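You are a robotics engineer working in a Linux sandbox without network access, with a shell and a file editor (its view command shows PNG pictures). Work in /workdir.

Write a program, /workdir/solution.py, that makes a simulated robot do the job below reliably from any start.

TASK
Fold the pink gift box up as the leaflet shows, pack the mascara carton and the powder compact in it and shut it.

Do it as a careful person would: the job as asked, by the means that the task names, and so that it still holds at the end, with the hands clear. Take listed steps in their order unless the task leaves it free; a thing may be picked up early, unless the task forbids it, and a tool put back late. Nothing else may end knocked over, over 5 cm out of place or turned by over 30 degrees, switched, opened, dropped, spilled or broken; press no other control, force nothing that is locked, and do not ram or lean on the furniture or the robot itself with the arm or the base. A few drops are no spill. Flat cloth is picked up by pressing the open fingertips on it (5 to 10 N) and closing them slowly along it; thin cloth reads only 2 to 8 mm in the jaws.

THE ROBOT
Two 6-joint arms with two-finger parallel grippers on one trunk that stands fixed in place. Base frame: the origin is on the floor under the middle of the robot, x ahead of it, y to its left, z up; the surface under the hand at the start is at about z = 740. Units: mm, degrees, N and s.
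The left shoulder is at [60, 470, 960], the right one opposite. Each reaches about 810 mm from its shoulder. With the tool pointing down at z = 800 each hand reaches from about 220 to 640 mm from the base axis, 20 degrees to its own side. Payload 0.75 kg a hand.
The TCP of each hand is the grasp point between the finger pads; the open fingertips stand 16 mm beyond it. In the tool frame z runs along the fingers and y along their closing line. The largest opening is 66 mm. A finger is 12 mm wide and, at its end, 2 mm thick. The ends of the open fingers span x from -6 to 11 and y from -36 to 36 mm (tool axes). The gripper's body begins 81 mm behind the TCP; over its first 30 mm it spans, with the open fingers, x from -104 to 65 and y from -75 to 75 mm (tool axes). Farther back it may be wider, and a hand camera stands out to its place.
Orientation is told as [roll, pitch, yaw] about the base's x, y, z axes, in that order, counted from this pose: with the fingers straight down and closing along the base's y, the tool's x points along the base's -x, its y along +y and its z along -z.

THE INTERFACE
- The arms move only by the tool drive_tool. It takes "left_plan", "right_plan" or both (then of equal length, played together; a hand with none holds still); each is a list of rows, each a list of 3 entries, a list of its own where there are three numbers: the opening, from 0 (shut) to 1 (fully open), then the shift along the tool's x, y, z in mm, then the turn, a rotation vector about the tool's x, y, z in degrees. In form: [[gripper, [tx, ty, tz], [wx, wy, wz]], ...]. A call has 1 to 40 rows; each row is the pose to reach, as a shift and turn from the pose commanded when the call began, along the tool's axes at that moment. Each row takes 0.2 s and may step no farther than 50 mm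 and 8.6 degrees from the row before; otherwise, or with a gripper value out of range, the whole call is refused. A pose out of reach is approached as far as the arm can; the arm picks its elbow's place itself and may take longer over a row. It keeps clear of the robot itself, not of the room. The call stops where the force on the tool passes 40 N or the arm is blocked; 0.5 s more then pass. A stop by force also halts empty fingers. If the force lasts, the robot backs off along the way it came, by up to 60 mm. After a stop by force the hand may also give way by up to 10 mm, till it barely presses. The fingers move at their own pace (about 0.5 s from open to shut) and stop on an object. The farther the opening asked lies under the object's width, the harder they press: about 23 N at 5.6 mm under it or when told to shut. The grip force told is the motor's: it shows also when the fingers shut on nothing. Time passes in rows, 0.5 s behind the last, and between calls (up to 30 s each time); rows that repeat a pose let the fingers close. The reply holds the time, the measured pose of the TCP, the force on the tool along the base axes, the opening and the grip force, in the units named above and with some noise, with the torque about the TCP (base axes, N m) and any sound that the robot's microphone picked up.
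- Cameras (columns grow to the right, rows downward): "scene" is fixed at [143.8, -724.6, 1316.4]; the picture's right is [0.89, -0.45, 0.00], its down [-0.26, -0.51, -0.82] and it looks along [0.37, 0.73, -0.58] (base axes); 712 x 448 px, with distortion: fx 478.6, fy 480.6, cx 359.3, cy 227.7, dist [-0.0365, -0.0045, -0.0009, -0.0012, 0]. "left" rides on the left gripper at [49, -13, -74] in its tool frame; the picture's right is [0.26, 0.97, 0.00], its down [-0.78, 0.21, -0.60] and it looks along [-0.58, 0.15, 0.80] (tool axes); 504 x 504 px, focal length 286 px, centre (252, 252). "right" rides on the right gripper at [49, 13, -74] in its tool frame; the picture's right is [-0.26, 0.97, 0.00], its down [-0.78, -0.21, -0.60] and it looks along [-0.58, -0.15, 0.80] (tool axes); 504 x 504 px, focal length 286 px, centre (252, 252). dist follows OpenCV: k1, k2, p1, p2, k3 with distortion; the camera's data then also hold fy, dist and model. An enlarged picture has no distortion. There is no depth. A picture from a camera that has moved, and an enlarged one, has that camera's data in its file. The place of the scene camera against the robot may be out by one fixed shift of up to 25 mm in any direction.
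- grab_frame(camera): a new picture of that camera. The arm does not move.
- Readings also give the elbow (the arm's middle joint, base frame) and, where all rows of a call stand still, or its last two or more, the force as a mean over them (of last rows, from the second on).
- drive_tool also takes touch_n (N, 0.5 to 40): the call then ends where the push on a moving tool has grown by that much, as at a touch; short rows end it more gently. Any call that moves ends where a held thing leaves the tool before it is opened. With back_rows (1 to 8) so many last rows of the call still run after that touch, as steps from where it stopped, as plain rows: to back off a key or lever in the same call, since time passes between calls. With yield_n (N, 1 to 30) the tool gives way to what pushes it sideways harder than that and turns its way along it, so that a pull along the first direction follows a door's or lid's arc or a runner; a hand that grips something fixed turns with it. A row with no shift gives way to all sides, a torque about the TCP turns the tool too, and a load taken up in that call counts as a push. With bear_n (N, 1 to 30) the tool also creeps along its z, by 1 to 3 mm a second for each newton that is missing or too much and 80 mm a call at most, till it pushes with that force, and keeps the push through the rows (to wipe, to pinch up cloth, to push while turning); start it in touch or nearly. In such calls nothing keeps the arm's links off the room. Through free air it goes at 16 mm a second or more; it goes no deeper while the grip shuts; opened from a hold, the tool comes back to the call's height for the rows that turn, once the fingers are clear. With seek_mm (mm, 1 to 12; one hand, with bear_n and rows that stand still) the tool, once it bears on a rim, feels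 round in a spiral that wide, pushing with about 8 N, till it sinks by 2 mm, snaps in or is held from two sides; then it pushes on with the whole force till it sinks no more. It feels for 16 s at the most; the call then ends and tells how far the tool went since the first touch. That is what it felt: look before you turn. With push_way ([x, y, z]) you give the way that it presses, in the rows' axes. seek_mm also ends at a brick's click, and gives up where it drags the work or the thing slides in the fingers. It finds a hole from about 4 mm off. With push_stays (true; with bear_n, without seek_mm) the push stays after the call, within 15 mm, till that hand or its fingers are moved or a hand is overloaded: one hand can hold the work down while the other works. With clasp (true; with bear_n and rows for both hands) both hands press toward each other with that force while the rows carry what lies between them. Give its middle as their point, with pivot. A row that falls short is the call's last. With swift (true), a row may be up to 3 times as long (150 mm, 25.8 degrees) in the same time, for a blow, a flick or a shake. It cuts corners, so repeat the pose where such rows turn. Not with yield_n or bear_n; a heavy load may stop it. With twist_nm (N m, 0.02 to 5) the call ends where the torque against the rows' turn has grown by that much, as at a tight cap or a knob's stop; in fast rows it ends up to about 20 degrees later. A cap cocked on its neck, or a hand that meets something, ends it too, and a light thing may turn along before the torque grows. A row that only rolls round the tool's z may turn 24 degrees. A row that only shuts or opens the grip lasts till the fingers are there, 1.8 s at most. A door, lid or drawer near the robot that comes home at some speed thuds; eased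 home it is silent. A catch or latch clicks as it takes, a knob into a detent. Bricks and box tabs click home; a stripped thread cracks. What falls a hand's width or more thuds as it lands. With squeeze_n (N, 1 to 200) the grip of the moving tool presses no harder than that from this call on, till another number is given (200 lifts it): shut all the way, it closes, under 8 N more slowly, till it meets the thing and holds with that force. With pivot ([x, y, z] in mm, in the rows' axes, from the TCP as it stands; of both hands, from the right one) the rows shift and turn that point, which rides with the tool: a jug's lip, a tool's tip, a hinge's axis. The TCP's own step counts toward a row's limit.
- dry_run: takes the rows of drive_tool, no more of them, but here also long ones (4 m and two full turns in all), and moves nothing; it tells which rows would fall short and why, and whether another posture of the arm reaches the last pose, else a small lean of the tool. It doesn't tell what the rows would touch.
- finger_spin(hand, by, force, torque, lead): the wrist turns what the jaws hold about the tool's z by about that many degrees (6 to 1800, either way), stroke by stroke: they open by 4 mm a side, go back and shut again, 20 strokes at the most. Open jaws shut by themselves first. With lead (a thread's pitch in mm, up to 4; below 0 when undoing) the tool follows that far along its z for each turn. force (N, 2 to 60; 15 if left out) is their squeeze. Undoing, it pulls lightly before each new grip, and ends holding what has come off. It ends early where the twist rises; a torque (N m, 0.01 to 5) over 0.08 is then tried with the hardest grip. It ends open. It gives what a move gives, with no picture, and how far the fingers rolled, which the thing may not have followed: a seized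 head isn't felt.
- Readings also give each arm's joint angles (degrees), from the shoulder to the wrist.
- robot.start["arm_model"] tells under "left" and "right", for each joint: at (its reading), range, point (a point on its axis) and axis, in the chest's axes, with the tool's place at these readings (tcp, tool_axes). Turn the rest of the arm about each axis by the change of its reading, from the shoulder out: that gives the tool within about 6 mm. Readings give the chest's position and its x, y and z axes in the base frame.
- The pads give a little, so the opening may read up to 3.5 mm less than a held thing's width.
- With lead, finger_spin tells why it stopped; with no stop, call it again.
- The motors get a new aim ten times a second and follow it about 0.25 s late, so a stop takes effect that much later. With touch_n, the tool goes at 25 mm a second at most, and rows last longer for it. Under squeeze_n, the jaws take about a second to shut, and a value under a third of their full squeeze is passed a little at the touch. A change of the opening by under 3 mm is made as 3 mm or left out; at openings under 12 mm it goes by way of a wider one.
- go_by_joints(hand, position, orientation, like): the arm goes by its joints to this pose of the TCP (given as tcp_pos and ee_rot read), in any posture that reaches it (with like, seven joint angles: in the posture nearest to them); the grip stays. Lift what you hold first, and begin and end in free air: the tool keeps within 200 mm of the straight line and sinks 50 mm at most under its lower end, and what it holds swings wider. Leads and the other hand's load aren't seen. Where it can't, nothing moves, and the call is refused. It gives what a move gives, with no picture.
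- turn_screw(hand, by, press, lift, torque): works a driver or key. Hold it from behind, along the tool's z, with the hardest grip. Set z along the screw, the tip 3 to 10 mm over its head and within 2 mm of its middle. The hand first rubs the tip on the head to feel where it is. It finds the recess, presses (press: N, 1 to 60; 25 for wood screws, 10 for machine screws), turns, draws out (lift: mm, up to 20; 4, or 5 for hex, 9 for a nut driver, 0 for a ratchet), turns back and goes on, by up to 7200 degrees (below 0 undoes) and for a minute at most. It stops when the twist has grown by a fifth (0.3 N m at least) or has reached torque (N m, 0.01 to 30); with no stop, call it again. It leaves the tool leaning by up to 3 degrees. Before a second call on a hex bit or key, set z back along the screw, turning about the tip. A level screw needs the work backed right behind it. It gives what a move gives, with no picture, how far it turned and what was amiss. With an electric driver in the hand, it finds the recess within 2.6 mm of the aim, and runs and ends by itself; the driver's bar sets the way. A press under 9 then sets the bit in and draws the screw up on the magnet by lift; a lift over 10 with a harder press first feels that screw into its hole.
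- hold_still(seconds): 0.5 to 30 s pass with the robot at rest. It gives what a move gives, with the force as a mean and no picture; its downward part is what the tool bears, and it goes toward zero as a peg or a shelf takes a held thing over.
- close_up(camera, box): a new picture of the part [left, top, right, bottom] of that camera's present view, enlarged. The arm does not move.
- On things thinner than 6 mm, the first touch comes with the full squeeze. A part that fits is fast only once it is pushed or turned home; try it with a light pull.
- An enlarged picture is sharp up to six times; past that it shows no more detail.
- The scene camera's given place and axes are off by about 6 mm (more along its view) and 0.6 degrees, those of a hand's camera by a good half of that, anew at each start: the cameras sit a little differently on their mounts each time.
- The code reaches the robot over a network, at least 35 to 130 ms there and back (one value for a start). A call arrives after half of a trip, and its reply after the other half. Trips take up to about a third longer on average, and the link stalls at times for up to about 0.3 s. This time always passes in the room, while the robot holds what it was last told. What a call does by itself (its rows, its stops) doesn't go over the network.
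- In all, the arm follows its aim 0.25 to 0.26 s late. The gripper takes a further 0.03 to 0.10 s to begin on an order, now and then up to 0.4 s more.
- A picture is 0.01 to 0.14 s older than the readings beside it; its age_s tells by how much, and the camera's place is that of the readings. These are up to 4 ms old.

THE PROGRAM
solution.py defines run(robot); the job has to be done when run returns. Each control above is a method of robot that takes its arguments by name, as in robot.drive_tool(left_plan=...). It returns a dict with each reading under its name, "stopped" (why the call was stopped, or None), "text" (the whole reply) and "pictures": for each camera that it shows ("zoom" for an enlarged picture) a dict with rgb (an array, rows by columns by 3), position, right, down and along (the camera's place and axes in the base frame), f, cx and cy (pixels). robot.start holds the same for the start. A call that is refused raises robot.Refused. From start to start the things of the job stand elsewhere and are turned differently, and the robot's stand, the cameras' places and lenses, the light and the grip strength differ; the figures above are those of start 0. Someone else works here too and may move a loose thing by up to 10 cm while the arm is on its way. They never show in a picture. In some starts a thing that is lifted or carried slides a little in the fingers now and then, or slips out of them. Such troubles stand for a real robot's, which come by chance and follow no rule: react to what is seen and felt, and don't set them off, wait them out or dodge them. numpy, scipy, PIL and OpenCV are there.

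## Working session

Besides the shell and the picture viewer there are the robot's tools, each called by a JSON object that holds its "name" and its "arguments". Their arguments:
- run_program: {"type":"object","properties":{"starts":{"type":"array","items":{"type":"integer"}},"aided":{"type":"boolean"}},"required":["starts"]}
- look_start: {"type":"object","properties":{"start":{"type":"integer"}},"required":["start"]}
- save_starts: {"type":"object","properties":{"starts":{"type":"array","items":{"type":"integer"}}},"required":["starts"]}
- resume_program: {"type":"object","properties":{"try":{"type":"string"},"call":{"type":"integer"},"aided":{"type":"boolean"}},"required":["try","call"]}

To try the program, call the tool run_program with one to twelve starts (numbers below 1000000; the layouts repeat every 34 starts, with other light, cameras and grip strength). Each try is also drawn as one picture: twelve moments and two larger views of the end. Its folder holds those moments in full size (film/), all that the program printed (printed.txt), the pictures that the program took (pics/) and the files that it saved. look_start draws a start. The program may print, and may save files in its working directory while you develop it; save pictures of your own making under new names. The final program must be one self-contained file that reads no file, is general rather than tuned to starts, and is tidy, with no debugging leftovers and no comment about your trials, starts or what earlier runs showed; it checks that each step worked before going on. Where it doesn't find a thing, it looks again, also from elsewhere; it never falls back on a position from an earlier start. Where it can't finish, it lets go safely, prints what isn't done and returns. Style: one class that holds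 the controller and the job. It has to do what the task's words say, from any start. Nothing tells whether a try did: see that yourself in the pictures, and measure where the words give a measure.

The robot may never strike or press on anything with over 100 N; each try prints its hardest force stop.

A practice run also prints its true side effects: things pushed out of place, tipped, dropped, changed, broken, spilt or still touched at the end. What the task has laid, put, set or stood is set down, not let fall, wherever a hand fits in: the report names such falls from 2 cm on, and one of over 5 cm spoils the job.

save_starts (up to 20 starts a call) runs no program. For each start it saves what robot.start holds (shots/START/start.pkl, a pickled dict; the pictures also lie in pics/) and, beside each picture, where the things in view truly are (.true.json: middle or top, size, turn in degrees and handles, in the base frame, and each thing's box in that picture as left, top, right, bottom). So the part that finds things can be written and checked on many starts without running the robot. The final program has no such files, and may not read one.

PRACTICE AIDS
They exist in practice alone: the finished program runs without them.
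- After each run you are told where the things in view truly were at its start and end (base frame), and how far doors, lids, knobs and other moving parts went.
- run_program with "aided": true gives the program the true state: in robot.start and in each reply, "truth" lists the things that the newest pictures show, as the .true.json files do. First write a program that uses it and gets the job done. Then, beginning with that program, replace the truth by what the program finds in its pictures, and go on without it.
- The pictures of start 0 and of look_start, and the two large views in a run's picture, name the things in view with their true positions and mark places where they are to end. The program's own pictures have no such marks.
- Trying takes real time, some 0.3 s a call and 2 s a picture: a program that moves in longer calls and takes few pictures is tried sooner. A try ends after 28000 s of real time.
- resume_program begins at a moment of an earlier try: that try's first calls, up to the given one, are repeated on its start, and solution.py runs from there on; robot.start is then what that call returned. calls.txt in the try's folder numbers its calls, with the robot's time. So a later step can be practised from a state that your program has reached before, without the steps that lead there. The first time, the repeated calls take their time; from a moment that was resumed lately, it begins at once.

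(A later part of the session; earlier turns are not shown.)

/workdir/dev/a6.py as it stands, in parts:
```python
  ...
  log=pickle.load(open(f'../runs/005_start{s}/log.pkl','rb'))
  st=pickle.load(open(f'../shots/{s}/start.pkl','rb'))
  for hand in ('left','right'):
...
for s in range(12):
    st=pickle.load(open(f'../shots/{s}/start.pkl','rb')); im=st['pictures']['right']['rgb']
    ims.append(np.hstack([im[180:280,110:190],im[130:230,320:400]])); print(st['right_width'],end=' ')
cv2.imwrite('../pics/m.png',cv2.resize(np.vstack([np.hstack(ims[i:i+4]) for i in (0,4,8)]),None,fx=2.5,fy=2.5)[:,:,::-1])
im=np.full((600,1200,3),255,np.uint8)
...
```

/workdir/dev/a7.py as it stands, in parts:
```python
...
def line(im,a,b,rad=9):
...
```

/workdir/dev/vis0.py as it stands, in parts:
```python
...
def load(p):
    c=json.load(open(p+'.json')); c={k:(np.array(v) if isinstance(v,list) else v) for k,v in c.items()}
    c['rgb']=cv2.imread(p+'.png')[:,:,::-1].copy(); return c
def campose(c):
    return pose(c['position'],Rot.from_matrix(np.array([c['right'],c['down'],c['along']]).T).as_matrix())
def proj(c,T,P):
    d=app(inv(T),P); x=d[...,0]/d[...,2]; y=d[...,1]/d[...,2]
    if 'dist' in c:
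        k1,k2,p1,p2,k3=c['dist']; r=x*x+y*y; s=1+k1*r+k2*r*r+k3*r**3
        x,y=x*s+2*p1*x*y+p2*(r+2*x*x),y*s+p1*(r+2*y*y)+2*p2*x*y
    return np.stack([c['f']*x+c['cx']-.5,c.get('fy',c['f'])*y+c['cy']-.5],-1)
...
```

View /workdir/pics/m.png

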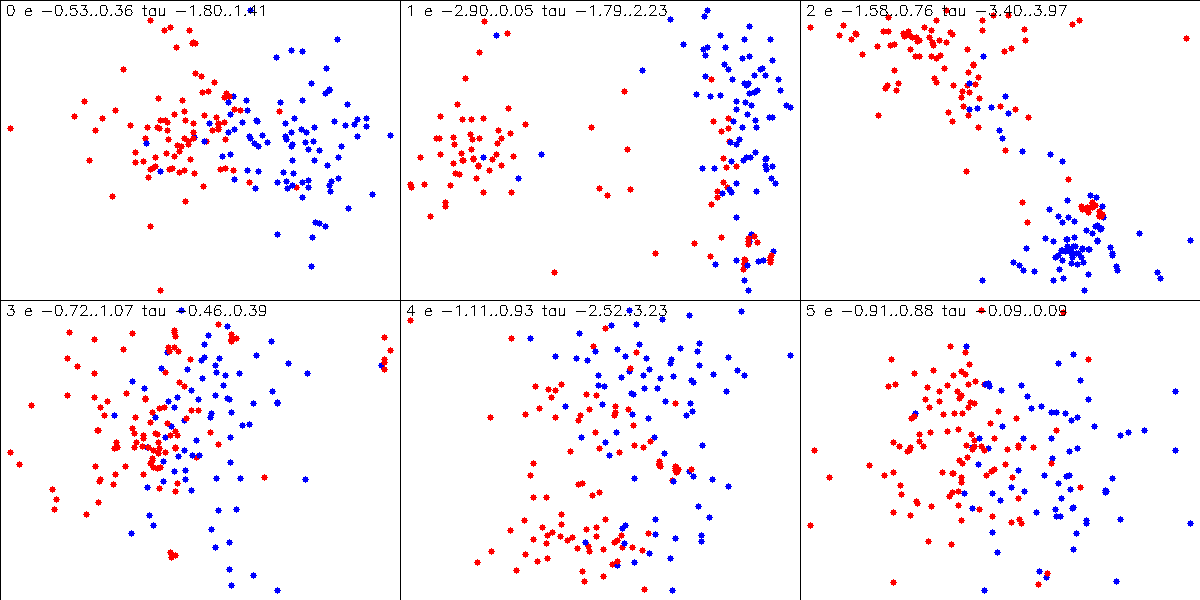

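```bash
cd /workdir/dev; cat > a8.py <<'E'
from vis0 import *
import pickle,sys
ims=[]
for s in (0,2,4,7,8,12,13,15,19,22,23,26):
    c=pickle.load(open(f'../shots/{s}/start.pkl','rb'))['pictures']['scene']
    y,x=np.meshgrid(np.arange(450,-650,-2.),np.arange(800,100,-2.)); uv=proj(c,campose(c),np.stack([x,y,0*x+740],-1)).astype(np.float32)
    im=cv2.remap(c['rgb'],uv[...,0],uv[...,1],cv2.INTER_LINEAR)
    for k in range(200,800,100): cv2.line(im,(0,(800-k)//2),(999,(800-k)//2),(0,255,0),1); cv2.putText(im,str(k),(0,(800-k)//2),0,.4,(255,255,0))
    for k in range(-600,450,200): cv2.line(im,((450-k)//2,0),((450-k)//2,999),(0,255,0),1); cv2.putText(im,str(k),((450-k)//2,345),0,.4,(255,255,0))
    cv2.putText(im,str(s),(10,25),0,.8,(255,0,0),2); ims.append(im)
cv2.imwrite('../pics/m.png',np.vstack([np.hstack(ims[i:i+3]) for i in (0,3,6,9)])[:,:,::-1])
def ray(s,u,v):
    c=pickle.load(open(f'../shots/{s}/start.pkl','rb'))['pictures']['scene']; T=campose(c); return T[:3,3],T[:3,:3]@[(u-c['cx'])/c['f'],(v-c['cy'])/c['f'],1]
for s,u,v in((22,356,283),(27,356,313),(14,356,369),(12,356,325),(7,356,310)):
    o,d=ray(s,u,v); print(s,[(o+d*(z-o[2])/d[2])[0].round() for z in (780,810,833,860)])
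E
python3 a8.py
```

```text
22 [np.float64(198.0), np.float64(193.0), np.float64(189.0), np.float64(185.0)]
27 [np.float64(189.0), np.float64(184.0), np.float64(180.0), np.float64(175.0)]
14 [np.float64(165.0), np.float64(165.0), np.float64(165.0), np.float64(166.0)]
12 [np.float64(183.0), np.float64(181.0), np.float64(180.0), np.float64(179.0)]
7 [np.float64(315.0), np.float64(301.0), np.float64(290.0), np.float64(278.0)]
```

View /workdir/pics/m.png

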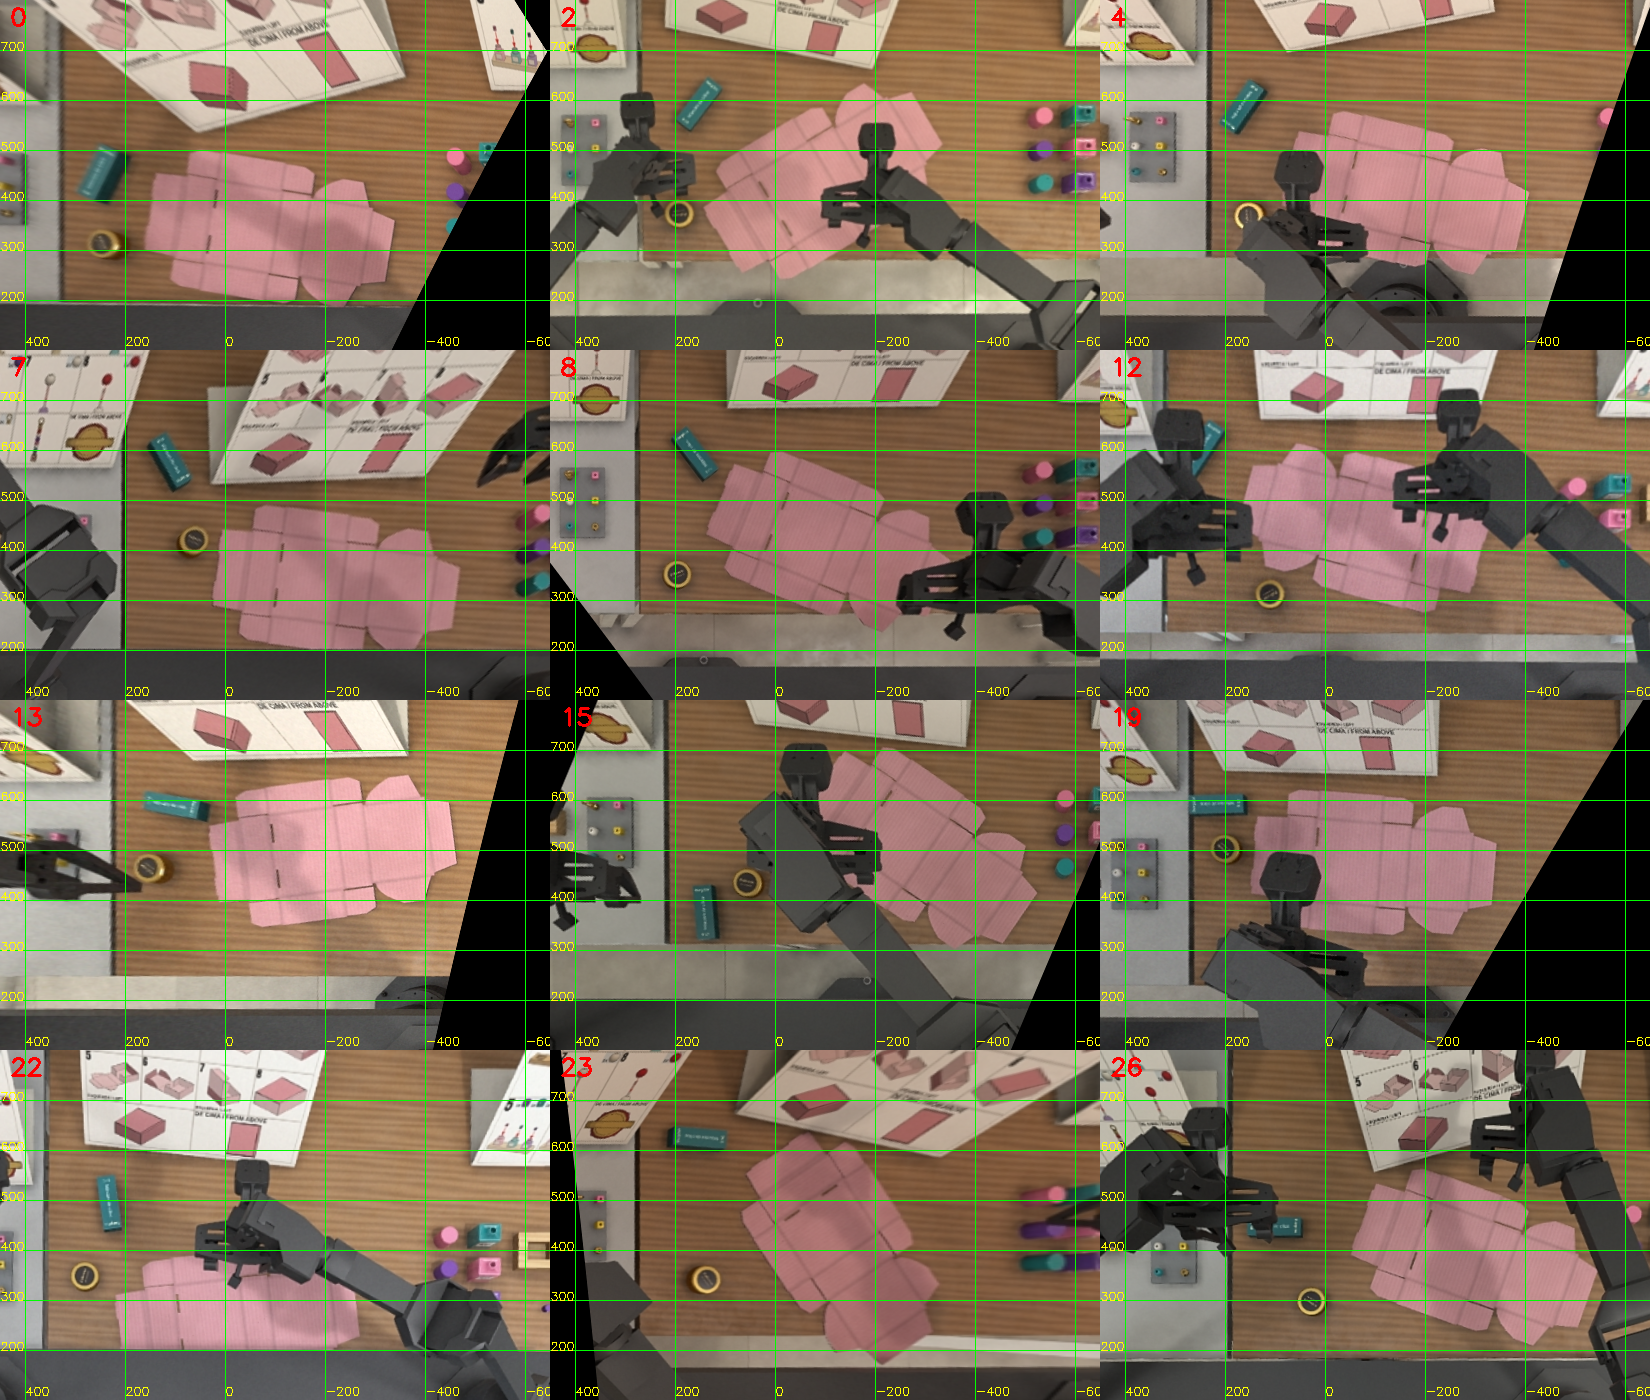

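```bash
mkdir -p /workdir/src; cd /workdir/src; cat > 00_head.py <<'E'
"""Folds the pink gift box as its leaflet shows, packs the mascara carton and the compact, and shuts it.

Units are mm, degrees and N. Poses are 4 x 4 matrices. The box frame has its origin on the table under
the middle of the box's floor, x toward the right side wall, y toward the lid and z up.
"""
from types import SimpleNamespace

import cv2
import numpy as np
from scipy.optimize import least_squares
from scipy.spatial.transform import Rotation

X, Y, Z = np.eye(3)
DOWN = np.diag([-1.0, 1.0, -1.0])
HANDS = ("left", "right")
SIDE = {"left": 1, "right": -1}
TABLE = 740.0

# The arm: its six driven joints among the seven that are read, and its gripper.
JOINTS = [0, 1, 3, 4, 5, 6]
OPEN = 66.0
TIP = np.array([3.3, 0.0, 16.0])
FINGER_EDGES = np.array([[(14.0, 45.0, -10.5), (8.6, 34.2, 16.0)],
                         [(8.6, 33.7, 16.0), (-1.9, 33.7, 16.0)],
                         [(-1.9, 33.7, 16.0), (-11.7, 36.0, -16.5)]])
STIFFNESS = np.array([4.0, 6.0, 6.0, 2.0, 2.0, 0.3])  # N m per degree

E
cat > 10_geom.py <<'E'

def unit(v):
    return np.asarray(v, float) / np.linalg.norm(v)


def turn(axis, degrees):
    return Rotation.from_rotvec(unit(axis) * np.radians(degrees)).as_matrix()


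def pose(position=(0, 0, 0), rotation=np.eye(3)):
    matrix = np.eye(4)
    matrix[:3, :3], matrix[:3, 3] = rotation, position
    return matrix


def inverse(matrix):
    return pose(-matrix[:3, :3].T @ matrix[:3, 3], matrix[:3, :3].T)


def carry(matrix, points):
    return np.asarray(points, float) @ matrix[:3, :3].T + matrix[:3, 3]


def rotation_vector(matrix):
    return Rotation.from_matrix(matrix[:3, :3]).as_rotvec(degrees=True)


def nudge(shift_and_turn):
    return pose(shift_and_turn[:3], Rotation.from_rotvec(shift_and_turn[3:6], degrees=True).as_matrix())


def about(point, axis, degrees):
    rotation = turn(axis, degrees)
    return pose(np.asarray(point, float) - rotation @ point, rotation)


def placed(point, rotation, part=TIP):
    """The tool pose that has this rotation and puts the given part of the tool on the point."""
    return pose(np.asarray(point, float) - rotation @ part, rotation)


def blend(first, last, share, part=TIP):
    rotation = first[:3, :3] @ Rotation.from_rotvec(share * rotation_vector(inverse(first) @ last),
                                                    degrees=True).as_matrix()
    return placed((1 - share) * carry(first, part) + share * carry(last, part), rotation, part)


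def on_table(x, y, yaw):
    return pose((x, y, TABLE), turn(Z, yaw))


def heading(matrix):
    return np.degrees(np.arctan2(matrix[1, 0], matrix[0, 0]))


def wrapped(degrees):
    return (degrees + 180) % 360 - 180


def make_chain(model, chest):
    axes = np.array([unit(model["axis"][j]) for j in JOINTS])
    cross = np.array([np.cross(np.eye(3), axis) for axis in axes])
    tool = pose(np.add(model["tcp"], chest), Rotation.from_matrix(np.transpose(model["tool_axes"])).as_matrix())
    return SimpleNamespace(at=np.array(model["at"])[JOINTS], range=np.array(model["range"])[JOINTS], axes=axes,
                           points=np.array(model["point"])[JOINTS] + chest, cross=cross, tool=tool)


def forward(chain, joints):
    """The tool's pose, and a point on each joint's axis with that axis."""
    angles = np.radians(joints - chain.at)[:, None, None]
    turns = np.eye(3) + np.sin(angles) * chain.cross + (1 - np.cos(angles)) * (chain.cross @ chain.cross)
    rotation, shift, points, axes = np.eye(3), np.zeros(3), np.empty((6, 3)), np.empty((6, 3))
    for j in range(6):
        points[j], axes[j] = rotation @ chain.points[j] + shift, rotation @ chain.axes[j]
        rotation = rotation @ turns[j]
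        shift = points[j] - rotation @ chain.points[j]
    return pose(shift, rotation) @ chain.tool, points, axes


def solve(chain, target, joints):
    """Joint angles near the given ones that reach the target, and by how much they miss it."""
    for _ in range(40):
        tool, points, axes = forward(chain, joints)
        error = np.r_[target[:3, 3] - tool[:3, 3], 3 * rotation_vector(target[:3, :3] @ tool[:3, :3].T)]
        if np.linalg.norm(error) < 0.02:
            break
        jacobian = np.vstack([np.radians(np.cross(axes, tool[:3, 3] - points).T), 3 * axes.T])
        step = np.linalg.solve(jacobian.T @ jacobian + 0.01 * np.eye(6), jacobian.T @ error)
        joints = np.clip(joints + step / max(1, np.abs(step).max() / 20), *chain.range.T)
    return joints, np.linalg.norm(error)


def camera_pose(picture):
    axes = np.transpose([picture["right"], picture["down"], picture["along"]])
    return pose(picture["position"], Rotation.from_matrix(axes).as_matrix())


def project(picture, camera, points):
    """Pixel places of room points; those behind the camera come out far outside the picture."""
    local = carry(inverse(camera), points)
    depth = np.maximum(local[..., 2], 1.0)
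    x, y = local[..., 0] / depth, local[..., 1] / depth
    if "dist" in picture:
        k1, k2, p1, p2, k3 = picture["dist"]
        r = np.minimum(x * x + y * y, 1.5)
        scale = 1 + r * (k1 + r * (k2 + r * k3))
        x, y = x * scale + 2 * p1 * x * y + p2 * (r + 2 * x * x), y * scale + p1 * (r + 2 * y * y) + 2 * p2 * x * y
    return np.stack([picture["f"] * x + picture["cx"] - 0.5,
                     picture.get("fy", picture["f"]) * y + picture["cy"] - 0.5], -1)


def sample(image, pixels):
    pixels = np.clip(pixels, -9, 9999).astype(np.float32)
    return cv2.remap(image, pixels[..., 0], pixels[..., 1], cv2.INTER_LINEAR,
                     borderMode=cv2.BORDER_CONSTANT, borderValue=(np.nan,) * 4)

E
cat > 05_box.py <<'E'
# The blank, lying flat: the right half of its outline, and the slot in that half of the floor.
BOARD = 3.0
HALF_OUTLINE = [(0, -181.4), (27.7, -181.4), (29.3, -184.4), (60.5, -184.4), (62, -181.4), (75.7, -181.4),
                (78.9, -122), (82.9, -122), (82.9, -72), (81.5, -66.5), (81.5, -63.3), (84.6, -63.3),
                (84.6, -122.9), (124.6, -122.9), (134.5, -103), (134.5, -63.3), (136.4, -63.3), (136.4, 63.3),
                (134.5, 63.3), (134.5, 103), (124.6, 122.9), (84.6, 122.9), (84.6, 63.6), (81.4, 63.6),
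                (81.4, 121.7), (77.3, 121.7), (77.3, 127.5), (85, 129.1), (95, 135.2), (105, 146.2),
                (114.7, 161.6), (123.3, 178), (123.3, 218.6), (77.1, 236.5), (77.1, 243.5), (71.8, 243.5),
                (60, 290), (0, 290)]
OUTLINE = np.array(HALF_OUTLINE + [(-x, y) for x, y in HALF_OUTLINE[-2:0:-1]])
SLOT = np.array([(26.2, -62), (26.2, -57.5), (62.8, -57.5), (62.8, -62)])

E
cat > 20_ctrl.py <<'E'

class GiftBoxJob:
    """The controller of both arms and the job that they do."""

    class Stuck(Exception):
        """A step can't be completed."""

    def __init__(self, robot):
        self.robot = robot
        self.reply = robot.start
        self.arms = {}
        for hand in HANDS:
            chain = make_chain(robot.start["arm_model"][hand], robot.start["chest position"])
            mount = inverse(self.read_pose(hand)) @ camera_pose(robot.start["pictures"][hand])
            self.arms[hand] = SimpleNamespace(
                chain=chain, mount=mount, offsets=np.zeros(6), shift=np.zeros(3), command=self.read_pose(hand),
                aim=None, joints=chain.at, sliding=np.zeros(6), trim=np.zeros(6), opening=OPEN, push=np.zeros(3))

    # ---------------------------------------------------------------- where the hands are

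    def read_pose(self, hand):
        rotation = Rotation.from_euler("xyz", self.reply[f"{hand}_ee_rot"], degrees=True).as_matrix()
        return pose(self.reply[f"{hand}_tcp_pos"], rotation @ DOWN)

    def read_joints(self, hand):
        rough = np.array(self.reply[f"{hand}_joint angles"])[JOINTS]
        return solve(self.arms[hand].chain, self.read_pose(hand), rough)[0]

    def tool_at(self, hand, joints):
        arm = self.arms[hand]
        return pose(arm.shift) @ forward(arm.chain, joints + arm.offsets)[0]

    def tool(self, hand):
        """The tool's pose in the room, from the readings and the arm's calibration."""
        return self.tool_at(hand, self.read_joints(hand))

    def joints_for(self, hand, target, near):
        arm = self.arms[hand]
        joints, miss = solve(arm.chain, pose(-arm.shift) @ target, near + arm.offsets)
        return joints - arm.offsets, miss

    # ---------------------------------------------------------------- moving

    def anchor(self, hand):
        """Gives the arm an absolute command in free air, so that later relative rows can be reckoned from it."""
        arm = self.arms[hand]
        arm.joints = self.read_joints(hand)
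        arm.command = forward(arm.chain, arm.joints + self.lead(arm, arm.joints))[0]
        angles = Rotation.from_matrix(arm.command[:3, :3] @ DOWN).as_euler("xyz", degrees=True)
        self.reply = self.robot.go_by_joints(hand=hand, position=arm.command[:3, 3].tolist(),
                                             orientation=angles.tolist())
        arm.aim = self.tool_at(hand, arm.joints)

    @staticmethod
    def lead(arm, joints):
        """How far each joint's command has to lie ahead of the joint: for sag, friction and the wanted push."""
        tool, points, axes = forward(arm.chain, joints)
        reach = np.linalg.norm((0.5 * points[4] + 0.3 * points[2] + 0.2 * tool[:3, 3] - points[1])[:2]) / 400
        sag = np.array([0, -0.6 - 0.75 * reach, -0.45, 0, 0, 0])
        friction = np.array([0.2, 0.5 + 0.5 * reach, 0.55, 0.35, 0.45, 0.35])
        torque = np.cross(axes, carry(tool, TIP) - points) @ arm.push / 1000
        return sag + friction * arm.sliding + torque / STIFFNESS + arm.trim

    def row(self, hand, start, target, opening, push):
        """One row for drive_tool that brings the tool to the target, relative to the command `start`."""
        arm = self.arms[hand]
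        joints, miss = self.joints_for(hand, target, arm.joints)
        if miss > 3:
            raise self.Stuck(f"the {hand} hand can't reach {np.round(target[:3, 3])}")
        step = joints - arm.joints
        arm.sliding = arm.sliding + (np.sign(step) - arm.sliding) * np.minimum(1, np.abs(step) / 0.08)
        arm.joints, arm.aim, arm.opening, arm.push = joints, target, opening, np.asarray(push, float)
        command = forward(arm.chain, joints + self.lead(arm, joints))[0]
        change = inverse(arm.command) @ command
        excess = max(np.linalg.norm(change[:3, 3]) / 49, np.linalg.norm(rotation_vector(change)) / 8.4)
        arm.command = blend(arm.command, command, 1 / excess, np.zeros(3)) if excess > 1 else command
        relative = inverse(start) @ arm.command
        return [float(np.clip(opening / OPEN, 0, 1)), relative[:3, 3].tolist(), rotation_vector(relative).tolist()]

    def play(self, paths, **options):
        """Plays lists of (pose, opening, push), one for each hand, together; a short list waits at its end."""
        length = max(len(path) for path in paths.values())
        for first in range(0, length, 40):
            plans = {}
            for hand, path in paths.items():
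                start = self.arms[hand].command
                plans[f"{hand}_plan"] = [self.row(hand, start, *path[min(k, len(path) - 1)])
                                         for k in range(first, min(first + 40, length))]
            self.reply = self.robot.drive_tool(**plans, **options)
            if self.reply["stopped"]:
                return False
        return True

    def path(self, hand, poses, step=25.0, opening=None, push=(0, 0, 0)):
        """Rows through the poses, with the fingertips on straight lines, in steps of at most `step` mm."""
        arm = self.arms[hand]
        opening = arm.opening if opening is None else opening
        rows, last = [], arm.aim
        for target in poses:
            distance = np.linalg.norm(carry(target, TIP) - carry(last, TIP))
            angle = np.linalg.norm(rotation_vector(inverse(last) @ target))
            count = max(1, int(np.ceil(max(distance / step, angle / min(6.0, step)) - 0.01)))
            rows += [(blend(last, target, k / count), opening, push) for k in range(1, count + 1)]
            last = target
        return rows

    def move(self, hand, *poses, step=25.0, opening=None, push=(0, 0, 0), **options):
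        return self.play({hand: self.path(hand, poses, step, opening, push)}, **options)

    def grip(self, hand, opening, **options):
        arm = self.arms[hand]
        return self.play({hand: [(arm.aim, opening, arm.push)] * 3}, **options)

    def error(self, hand, part=TIP):
        """How far a part of the tool is from where it is meant to be."""
        return carry(self.tool(hand), part) - carry(self.arms[hand].aim, part)

E
cat > 30_calib.py <<'E'
    # ---------------------------------------------------------------- seeing

    def shoot(self, camera):
        """A new picture, with the camera's pose in the room as far as it is known."""
        picture = dict(self.robot.grab_frame(camera=camera)["pictures"][camera])
        if camera in HANDS:
            picture["joints"] = self.read_joints(camera)
            picture["pose"] = self.tool(camera) @ self.arms[camera].mount
        else:
            picture["pose"] = camera_pose(picture)
        return picture

    @staticmethod
    def edge_offsets(image, pixels, normals, radius, width=0.75):
        """Where, along each normal, the image falls most steeply: offsets in pixels and the height of the fall."""
        gap = int(round(8 * width))
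        steps = np.arange(-radius - width, radius + width + 0.01, 0.25)
        profile = sample(image, pixels[:, None] + normals[:, None] * steps[None, :, None])
        fall = profile[:, :-gap] - profile[:, gap:]
        steps = (steps[:-gap] + steps[gap:]) / 2
        whole = np.isfinite(fall).all(1) if radius < 5 else np.isfinite(fall).any(1)
        fall = np.nan_to_num(fall)
        best = (fall * np.exp(-0.5 * (steps / (1.5 * radius)) ** 2)).argmax(1)
        height = fall[np.arange(len(best)), best]
        weights = np.clip(fall - 0.6 * height[:, None], 0, None) * (np.abs(steps - steps[best][:, None]) < 2) + 1e-9
        inside = (best > 0) & (best < len(steps) - 1)
        return (weights * steps).sum(1) / weights.sum(1), height * (whole & inside)

    @staticmethod
    def picture_normals(picture, camera, points, tangents, outward):
        pixels = project(picture, camera, points)
        along = project(picture, camera, points + tangents) - pixels
        normals = along[:, ::-1] * (1, -1) / (np.linalg.norm(along, axis=1, keepdims=True) + 1e-9)
        return pixels, normals * np.sign(((project(picture, camera, points + outward) - pixels) * normals).sum(1))[:, None]

    def fit_mount(self, hand, pictures):
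        """Finds how the hand's camera sits on its mount from the edges of the open fingers."""
        arm = self.arms[hand]
        image = -np.max([p["rgb"][..., 0] for p in pictures], axis=0).astype(np.float32)
        image = -np.log(30 - cv2.GaussianBlur(image, (0, 0), 0.7))
        points, tangents, outward = [], [], []
        for mirror in ((1, 1, 1), (1, -1, 1)):
            for (a, b), away in zip(FINGER_EDGES * mirror, (X, Z, -X)):
                points += [a + share * (b - a) for share in np.linspace(0.15, 0.85, 14)]
                tangents += [unit(b - a)] * 14
                outward += [away] * 14
        points, tangents, outward = np.array(points), np.array(tangents), np.array(outward)
        change = np.zeros(6)
        for radius in (24, 12, 6, 3):
            pixels, normals = self.picture_normals(pictures[0], arm.mount @ nudge(change), points, tangents, outward)
            offsets, height = self.edge_offsets(image if radius > 3 else -np.exp(-image), pixels, normals, radius, 1.0)
            found, good = pixels + normals * offsets[:, None], height > 0.15

            def misfit(x):
                error = ((project(pictures[0], arm.mount @ nudge(x), points) - found) * normals).sum(1)
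                return np.r_[error[good], x[:3] / 8, x[3:] * 5]
            change = least_squares(misfit, change, loss="soft_l1", f_scale=radius / 6).x
        arm.mount = arm.mount @ nudge(change)
        return np.median(np.abs(misfit(change)))

    @staticmethod
    def outline_points(spacing=3.0):
        """Points along the flat blank's cut edges, with their tangents and outward directions."""
        points, tangents = [], []
        for polygon in (OUTLINE, SLOT, SLOT[::-1] * (-1, 1)):
            for a, b in zip(polygon, np.roll(polygon, -1, 0)):
                count = int(np.linalg.norm(b - a) / spacing)
                points += [(*(a + (b - a) * (k + 0.5) / count), BOARD) for k in range(count)]
                tangents += [(*unit(b - a), 0)] * count
        return np.array(points), np.array(tangents), np.cross(tangents, Z)

    @staticmethod
    def colour_maps(picture):
        """How pink and how blue each pixel is; the robot's own dark parts are blanked out."""
        smooth = cv2.GaussianBlur(picture["rgb"].astype(np.float32), (0, 0), 0.7)
        logs = np.log(smooth + 8)
        pink, blue = logs[..., 0] + logs[..., 2] - 2 * logs[..., 1], smooth[..., 2].copy()
        dark = (smooth[..., 0] < 0.42 * np.percentile(smooth[..., 0], 85)).astype(np.uint8)
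        dark = cv2.dilate(cv2.morphologyEx(dark, cv2.MORPH_OPEN, np.ones((11, 11))), np.ones((7, 7))) > 0
        pink[dark], blue[dark] = np.nan, np.nan
        return pink, blue

    def match_blank(self, picture, box, radii=(35, 25, 15, 9, 6, 4, 3, 2.5)):
        """Moves the camera's pose till the flat blank's outline lies on the picture; returns the edges found."""
        points, tangents, outward = self.outline_points()
        pink, blue = self.colour_maps(picture)
        camera = inverse(box) @ picture["pose"]
        for radius in radii:
            pixels, normals = self.picture_normals(picture, camera, points, tangents, outward)
            offsets, height = (self.edge_offsets(pink, pixels, normals, radius, 1.0) if radius > 5 else
                               self.edge_offsets(blue, pixels, normals, radius))
            good = height > (0.15 if radius > 5 else 14)
            if good.sum() < 60:
                return None
            edges = SimpleNamespace(points=points[good], normals=normals[good], picture=picture,
                                    found=(pixels + normals * offsets[:, None])[good])
            fit = least_squares(lambda x: np.r_[self.edge_misfit(edges, camera @ nudge(x)), x * 0.05], np.zeros(6),
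                                loss="cauchy", f_scale=radius / 6)
            camera = camera @ nudge(fit.x)
        edges.camera = camera
        return edges if (np.abs(self.edge_misfit(edges, camera)) < 0.8).mean() > 0.7 else None

    @staticmethod
    def edge_misfit(edges, camera):
        return ((project(edges.picture, camera, edges.points) - edges.found) * edges.normals).sum(1)

    def fit_arms(self, views):
        """Fits the arms' joint offsets and base shifts, and the blank's place, to the hands' views of the blank."""
        guess = self.box

        def unpack(x):
            for k, hand in enumerate(HANDS):
                arm, part = self.arms[hand], x[3 + 12 * k:15 + 12 * k]
                arm.offsets, arm.shift = part[:6], part[6:9]
                arm.mount = about(TIP, X, 0) @ placed(TIP, nudge(np.r_[0, 0, 0, part[9:]])[:3, :3]) @ mounts[hand]
            self.box = guess @ nudge(np.r_[x[:2], 0, 0, 0, x[2]])

        def misfit(x):
            unpack(x)
            errors = [0.3 * self.edge_misfit(edges, inverse(self.box) @ self.tool_at(hand, edges.picture["joints"])
                                             @ self.arms[hand].mount) for hand, edges in views]
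            return np.concatenate(errors + [0.3 * x / spread])
        mounts = {hand: self.arms[hand].mount for hand in HANDS}
        spread = np.r_[50, 50, 10, np.tile([1, 1, 1, 3, 3, 3, 5, 5, 5, 0.4, 0.4, 0.4], 2)]
        start = np.r_[0, 0, 0, np.concatenate([np.r_[self.arms[h].offsets, self.arms[h].shift, 0, 0, 0] for h in HANDS])]
        rough = least_squares(misfit, start, loss="soft_l1", x_scale=spread, max_nfev=15).x
        errors = misfit(least_squares(misfit, rough, loss="soft_l1", f_scale=0.3, x_scale=spread, max_nfev=15).x)
        return np.median(np.abs(errors)) / 0.3

E
cd ..; cat > dev/harness.py <<'E'
"""Practice only: joins src/*.py, and adds checkpoints and logging."""
import glob,pickle,os,sys,json,time,copy
def source(): return ''.join(open(f).read() for f in sorted(glob.glob('/workdir/src/*.py')))
exec(compile(source(),'job','exec'),globals())
np.set_printoptions(precision=1,suppress=True,linewidth=200)
class Counted:
    def __init__(s,robot,n=0): s._r=robot; s.n=n; s.start=robot.start; s.Refused=robot.Refused; s.truth={}; s.note(robot.start)
    def note(s,r):
        for t in r.get('truth') or []: s.truth[t['name']]=dict(t,n=s.n)
    def __getattr__(s,a):
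        def f(**kw):
            s.n+=1; r=getattr(s._r,a)(**kw); s.note(r)
            if r.get('stopped'): print('STOP',s.n,r['stopped'])
            for k in r:
                if 'sound' in k or 'heard' in k: print('SOUND',s.n,k,r[k])
            return r
        return f
class Dev(GiftBoxJob):
    def mark(s,name):
        print('== mark',name,'call',s.robot.n,'t',s.reply['t'],flush=True)
        d={k:v for k,v in s.__dict__.items() if k!='robot'}; d['_n']=s.robot.n
        pickle.dump(d,open(f'mark_{name}.pkl','wb'))
    @classmethod
    def resume(cls,robot,path):
        d=pickle.load(open(path,'rb')); s=cls.__new__(cls); s.robot=Counted(robot,d.pop('_n')); s.__dict__.update(d); return s
    def true_box(s):
        t=s.robot.truth['pink gift box']; return on_table(*t['centre'][:2],t['yaw'])
    def angles(s,cam='scene'):
        if cam: s.robot.grab_frame(camera=cam)
        T=s.robot.truth; b=T['pink gift box']
        return ' '.join('%s=%d'%(''.join(w[0] for w in k.split()[3:]) if len(k.split())>4 else k.split()[3],t['now']) for k,t in sorted(T.items()) if 'now' in t and t['n']==s.robot.n)+' box %s %s tilt %s'%(b['centre'],b['yaw'],b.get('tilt'))
    def zoom(s,point,size=260):
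        p=s.robot.start['pictures'].get('scene') if not hasattr(s,'_sc') else s._sc
        u,v=project(p,camera_pose(p),np.array(point,float)); w=size*p['f']/np.linalg.norm(p['position']-point)
        return s.robot.close_up(camera='scene',box=[int(max(0,u-w*.8)),int(max(0,v-w/2)),int(min(712,u+w*.8)),int(min(448,v+w/2))])
    def say(s,hand,txt='',part=TIP):
        print(s.robot.n,hand,txt,'tip',carry(inverse(s.box)@s.tool(hand),part),'err',s.box[:3,:3].T@s.error(hand,part),'F',s.box[:3,:3].T@s.reply[hand+'_contact_force'],'w',s.reply[hand+'_width'],flush=True)
E
cd dev; cat > t1.py <<'E'
from harness import *
np.set_printoptions(precision=2)
class R: pass
for s in (11,14,31):
  for pick in (range(22),(0,1,2,3,4),(5,6,7,8,9),(10,11,12,13,14)):
    R.start=pickle.load(open(f'../shots/{s}/start.pkl','rb')); j=GiftBoxJob(R); log=pickle.load(open(f'../runs/005_start{s}/log.pkl','rb'))
    b=[t for t in json.load(open(f'../shots/{s}/pics/000_scene.true.json'))['things'] if t['name']=='pink gift box'][0]; j.box=on_table(*b['centre'][:2],b['yaw'])
    views=[]; t0=time.time(); Q={}
    for h in HANDS:
        L=[e for e in log if e[3] is not None and e[0]==h][:22]; m0=j.arms[h].mount
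        e=j.fit_mount(h,[L[k][3] for k in pick][:5])
        if len(pick)>5: print(h,'mount',e,j.arms[h].mount[:3,3]-m0[:3,3])
        Q[h]=[]
        for k in range(22):
            j.reply=L[k][2]; p=dict(L[k][3],joints=j.read_joints(h),pose=j.tool(h)@j.arms[h].mount); Q[h].append(p['joints'])
            if k in pick:
                ed=j.match_blank(p,j.box)
                if ed: views.append((h,ed))
    e=j.fit_arms(views); P=np.array([[carry(inverse(j.box)@j.tool_at(h,q),TIP) for q in Q[h]] for h in HANDS])
    if len(pick)>5:
        P0=P; print(s,len(views),e,j.box[:2,3]-b['centre'][:2],wrapped(heading(j.box)-b['yaw']),time.time()-t0)
        for h in HANDS: print('  ',j.arms[h].offsets,j.arms[h].shift)
    else: print('     ',len(views),'%.2f'%e,np.sqrt(((P-P0)**2).mean(1)).ravel(),time.time()-t0)
E
python3 t1.py
```

```text
left mount 4.03512221572779 [ 1.63  2.51 -6.07]
right mount 6.986831062297646 [-3.2   0.81  3.46]
11 43 0.34087964096653106 [5.32 2.68] 0.3468203069741662 5.811441421508789
   [-0.58  0.57 -0.54  0.35  0.42  2.82] [ 1.69 -1.04 -0.22]
   [ 0.65  0.22 -0.73 -0.97 -2.2  -7.34] [-1.75  1.   -4.81]
      10 0.30 [0.3  0.93 0.51 0.3  0.27 0.2 ] 1.0791995525360107
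      10 0.19 [0.31 0.09 0.41 0.56 0.2  0.28] 0.9944496154785156
      10 0.27 [0.16 0.4  0.19 0.74 0.45 0.5 ] 1.112922191619873
left mount 5.505395322367056 [ 4.14 -1.63  0.07]
right mount 3.3930654179036592 [-0.64 -1.43 -0.09]
14 44 0.4090312911050825 [ 2.81 -6.56] -0.33311062965037763 5.169600009918213
   [ -1.5    0.09  -0.58   6.09  -1.09 -12.75] [ 1.2  -0.1  -0.17]
   [-0.04  0.37 -0.55 -2.3   0.78 -3.27] [-1.22  0.14 -2.89]
      10 0.37 [1.8  1.61 1.5  0.57 0.64 0.38] 1.2911136150360107
      9 0.30 [0.62 0.55 0.6  0.27 0.25 0.22] 1.049837589263916
      10 0.28 [1.   0.62 0.7  0.54 0.39 0.35] 1.1327412128448486
left mount 4.279653695531993 [1.46 1.11 3.67]
right mount 3.7754868244977016 [ 2.67  0.91 -6.78]
31 44 0.3544481299491549 [-2.14  3.01] 0.4522133252768299 5.560401201248169
   [-0.23  0.39 -0.39 -0.36  1.53 -6.71] [-0.05 -0.59 -0.41]
   [ -0.28   0.11  -0.37   1.39   0.6  -11.27] [ 0.08  0.56 -3.56]
      10 0.20 [0.44 0.66 0.44 0.42 0.54 0.26] 1.1731088161468506
      10 0.30 [0.37 0.31 0.44 0.49 0.73 0.68] 1.0361371040344238
      10 0.25 [0.76 0.55 0.43 0.77 1.12 1.1 ] 1.0117168426513672
```

```bash
cd /workdir/dev; sed -i 's/        arm.mount = arm.mount @ nudge(change)\n        return np.median(np.abs(misfit(change)))//' ../src/30_calib.py; python3 - <<'E'
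s=open('../src/30_calib.py').read()
s=s.replace("""        arm.mount = arm.mount @ nudge(change)
        return np.median(np.abs(misfit(change)))
""","""        error = np.median(np.abs(misfit(change)))
        arm.mount = arm.mount @ nudge(change)
        return error
""")
open('../src/30_calib.py','w').write(s)
E
cat > t2.py <<'E'
from harness import *
np.set_printoptions(precision=2)
class R: pass
ims=[]
for s in (11,14,31):
    R.start=pickle.load(open(f'../shots/{s}/start.pkl','rb')); j=GiftBoxJob(R); log=pickle.load(open(f'../runs/005_start{s}/log.pkl','rb'))
    for h in HANDS:
        L=[e for e in log if e[3] is not None and e[0]==h][:22]; m0=j.arms[h].mount
        e=j.fit_mount(h,[L[k][3] for k in range(5)]); D=inverse(m0)@j.arms[h].mount
        print(h,e,D[:3,3],rotation_vector(D))
        im=cv2.resize(L[0][3]['rgb'],None,fx=2,fy=2)
        for M,col in ((m0,(0,0,255)),(j.arms[h].mount,(0,255,0))):
          for m in ((1,1,1),(1,-1,1)):
            for a,b in project(L[0][3],M,FINGER_EDGES*m)*2+.5: cv2.line(im,tuple(a.round().astype(int)),tuple(b.round().astype(int)),col,1)
        ims.append(im[280:700,100:900])
cv2.imwrite('../pics/m.png',np.vstack([np.hstack(ims[i:i+2]) for i in (0,2,4)])[:,:,::-1])
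E
python3 t2.py
```

```text
left 0.11442135566402967 [ 2.86  2.86 -5.42] [ 0.13 -0.01 -0.28]
right 0.14972016727189952 [1.6  0.26 4.5 ] [0.06 0.04 0.16]
left 0.09386779892746963 [-0.51 -3.59 -2.58] [ 0.05 -0.02 -0.53]
right 0.10150702996280626 [-1.22  0.84  0.51] [ 0.07 -0.   -0.2 ]
left 0.15431071349893774 [ 1.44 -3.09  2.27] [ 0.08 -0.02 -0.24]
right 0.13362736006835577 [ 0.19  1.79 -7.12] [0.12 0.03 0.27]
```

View /workdir/pics/m.png

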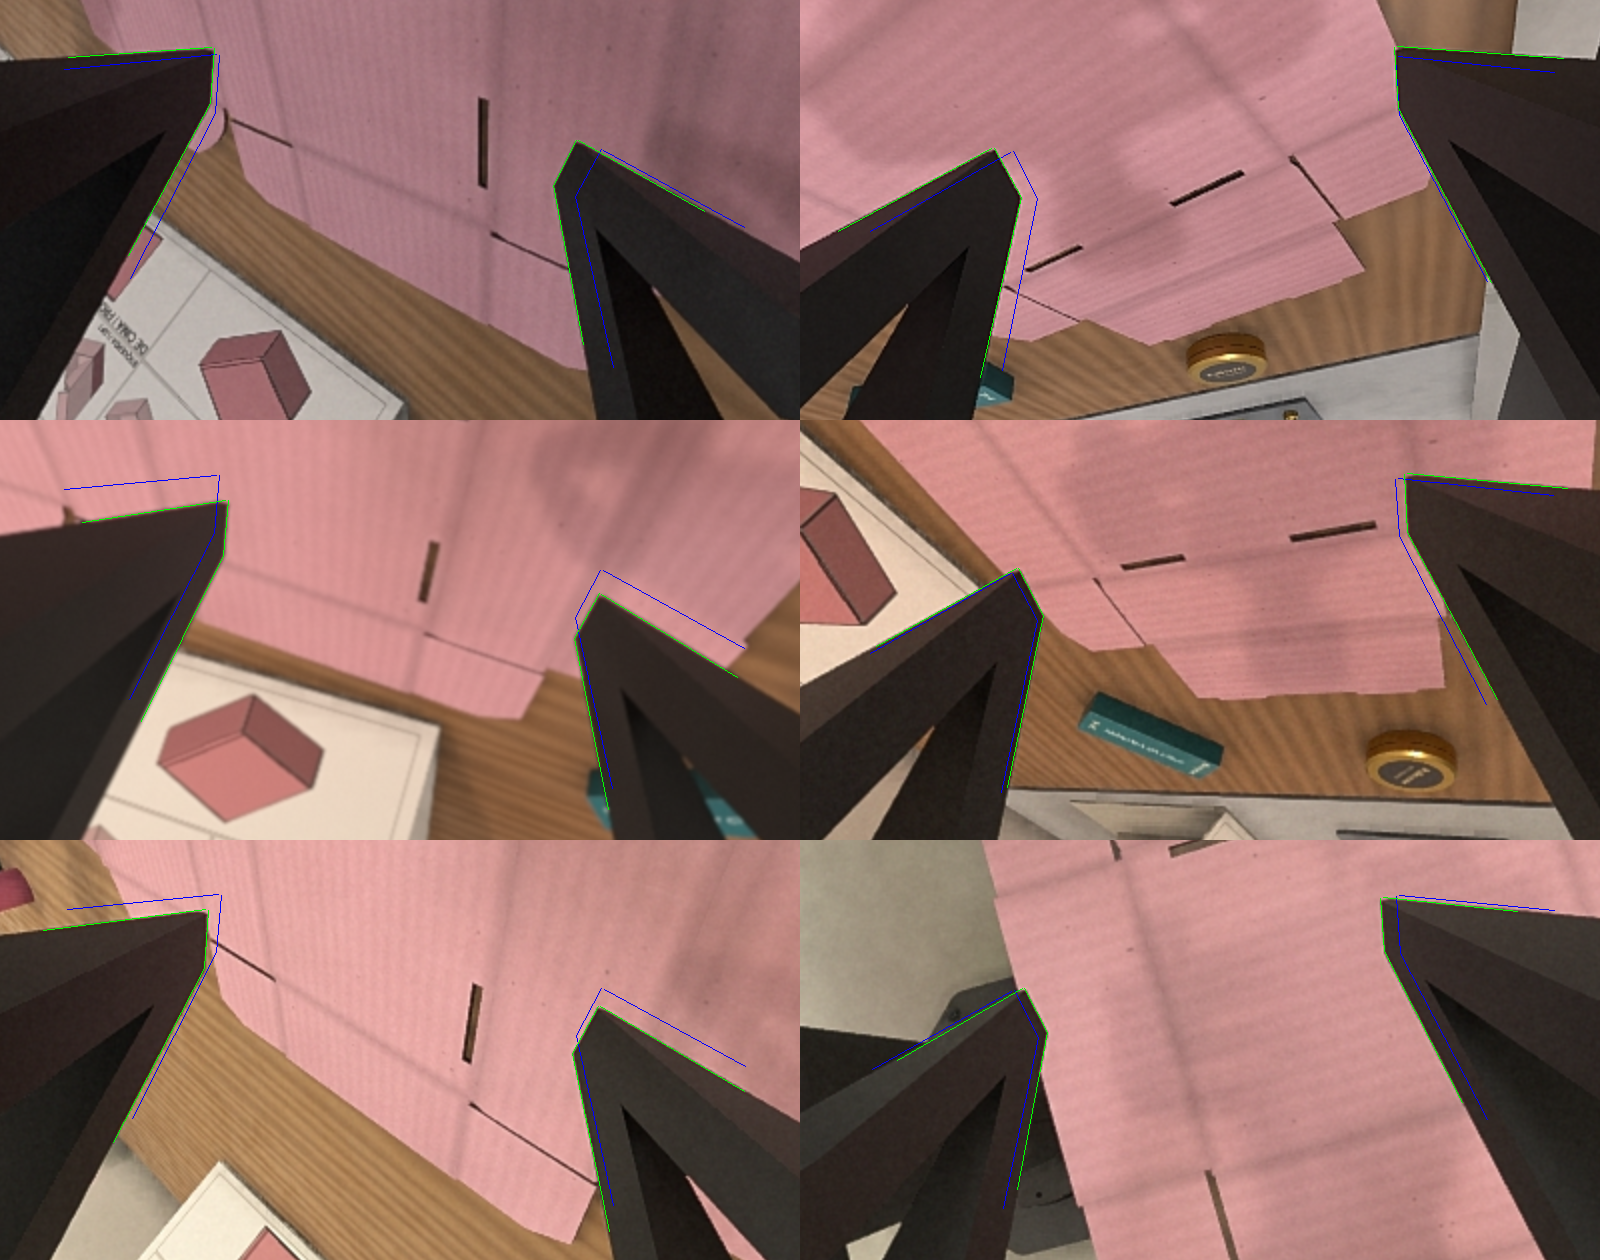

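```bash
cd /workdir/dev; python3 - <<'E'
s=open('../src/30_calib.py').read()
a=s.index("    def fit_arms"); 
s=s[:a]+'''    def fit_arms(self, views):
        """Fits the arms' joint offsets and base shifts, and the blank's place, to the hands' views of the blank."""
        guess, mounts = self.box, {hand: self.arms[hand].mount for hand in HANDS}
        spread = np.r_[50, 50, 10, np.tile([1, 1, 1, 3, 3, 3, 4, 4, 4, 0.5, 0.5, 0.8, 0.3, 0.3, 0.3], 2)]

        def misfit(x, scale):
            for k, hand in enumerate(HANDS):
                arm, part = self.arms[hand], x[3 + 15 * k:18 + 15 * k]
                arm.offsets, arm.shift = part[:6], part[6:9]
                arm.mount = pose(TIP) @ nudge(part[9:]) @ pose(-TIP) @ mounts[hand]
            self.box = guess @ nudge(np.r_[x[:2], 0, 0, 0, x[2]])
            errors = [self.edge_misfit(edges, inverse(self.box) @ self.tool_at(hand, edges.picture["joints"])
                                       @ self.arms[hand].mount) for hand, edges in views]
            return np.r_[0.5 * softened(np.concatenate(errors), scale), x / spread]
        x = np.r_[0, 0, 0, np.concatenate([np.r_[self.arms[h].offsets, self.arms[h].shift, [0] * 6] for h in HANDS])]
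        for scale in (10.0, 0.8):
            x = least_squares(misfit, x, x_scale=spread, max_nfev=12, args=(scale,)).x
        return 2 * np.median(np.abs(misfit(x, 10.0)))

'''
s=s.replace("return np.r_[error[good], x[:3] / 8, x[3:] * 5]","return np.r_[softened(error[good], radius / 6), x[:3] / 8, x[3:] * 3]").replace('change = least_squares(misfit, change, loss="soft_l1", f_scale=radius / 6).x','change = least_squares(misfit, change).x')
open('../src/30_calib.py','w').write(s)
s=open('../src/10_geom.py').read()
s=s.replace('def make_chain','''def softened(errors, scale):
    """Errors shrunk beyond the scale, so that a least-squares fit isn't led by stray ones."""
    return errors / (1 + (errors / scale) ** 2) ** 0.3


def make_chain''')
open('../src/10_geom.py','w').write(s)
E
sed -i "s/print('  ',j.arms\[h\].offsets,j.arms\[h\].shift)/print('  ',j.arms[h].offsets,j.arms[h].shift,j.arms[h].mount[:3,3]-MM[h][:3,3])/; s/    e=j.fit_arms(views);/    MM={h:j.arms[h].mount for h in HANDS}; e=j.fit_arms(views);/" t1.py; python3 t1.py | grep -v mount
```

```text
11 43 0.21518756333644845 [5.51 2.75] 0.3762118797027938 4.855790376663208
   [-0.57  0.36 -0.4   0.31  0.26  2.81] [ 1.29 -0.13  0.53] [-1.11 -0.02  1.96]
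   [ 0.76  0.27 -0.62 -0.99 -2.39 -1.08] [-1.32  0.11 -1.86] [-0.98 -0.04  2.11]
      10 0.16 [0.13 0.19 0.43 0.37 0.27 0.52] 1.219071865081787
      10 0.17 [0.09 0.18 0.96 1.2  0.17 1.27] 1.0937964916229248
      10 0.19 [0.24 0.48 0.79 0.18 0.33 0.91] 1.0830471515655518
14 42 0.2521649029038914 [ 2.87 -7.54] -0.3620240267111683 5.253925323486328
   [-1.41 -0.06 -0.48  6.13 -1.24  1.05] [1.3  0.86 0.63] [-0.8  -0.36  2.33]
   [-0.05  0.2  -0.28 -2.31  0.59  2.76] [-1.32 -0.81 -1.42] [-1.22  0.12  1.56]
      10 0.19 [0.69 0.39 0.54 0.19 0.18 0.33] 1.349977731704712
      10 0.25 [0.18 0.2  1.29 0.06 0.13 0.66] 1.1980304718017578
      10 0.21 [0.35 0.63 1.   0.16 0.36 1.37] 1.0401115417480469
31 44 0.21871180661181164 [-2.2   2.58] 0.4090930426543764 4.185691833496094
   [-0.16  0.21 -0.21 -0.36  1.37  1.74] [-0.07  0.2   0.56] [-0.61 -0.09  2.17]
   [-0.25  0.01 -0.18  1.37  0.49  1.  ] [ 0.08 -0.22 -1.28] [-0.9  -0.14  2.47]
      10 0.16 [0.21 0.12 1.   0.41 0.7  1.75] 0.9151577949523926
      10 0.16 [0.19 0.11 0.13 0.5  0.67 1.16] 0.9636216163635254
      10 0.16 [0.35 0.37 0.66 0.43 0.36 0.5 ] 0.910433292388916
```

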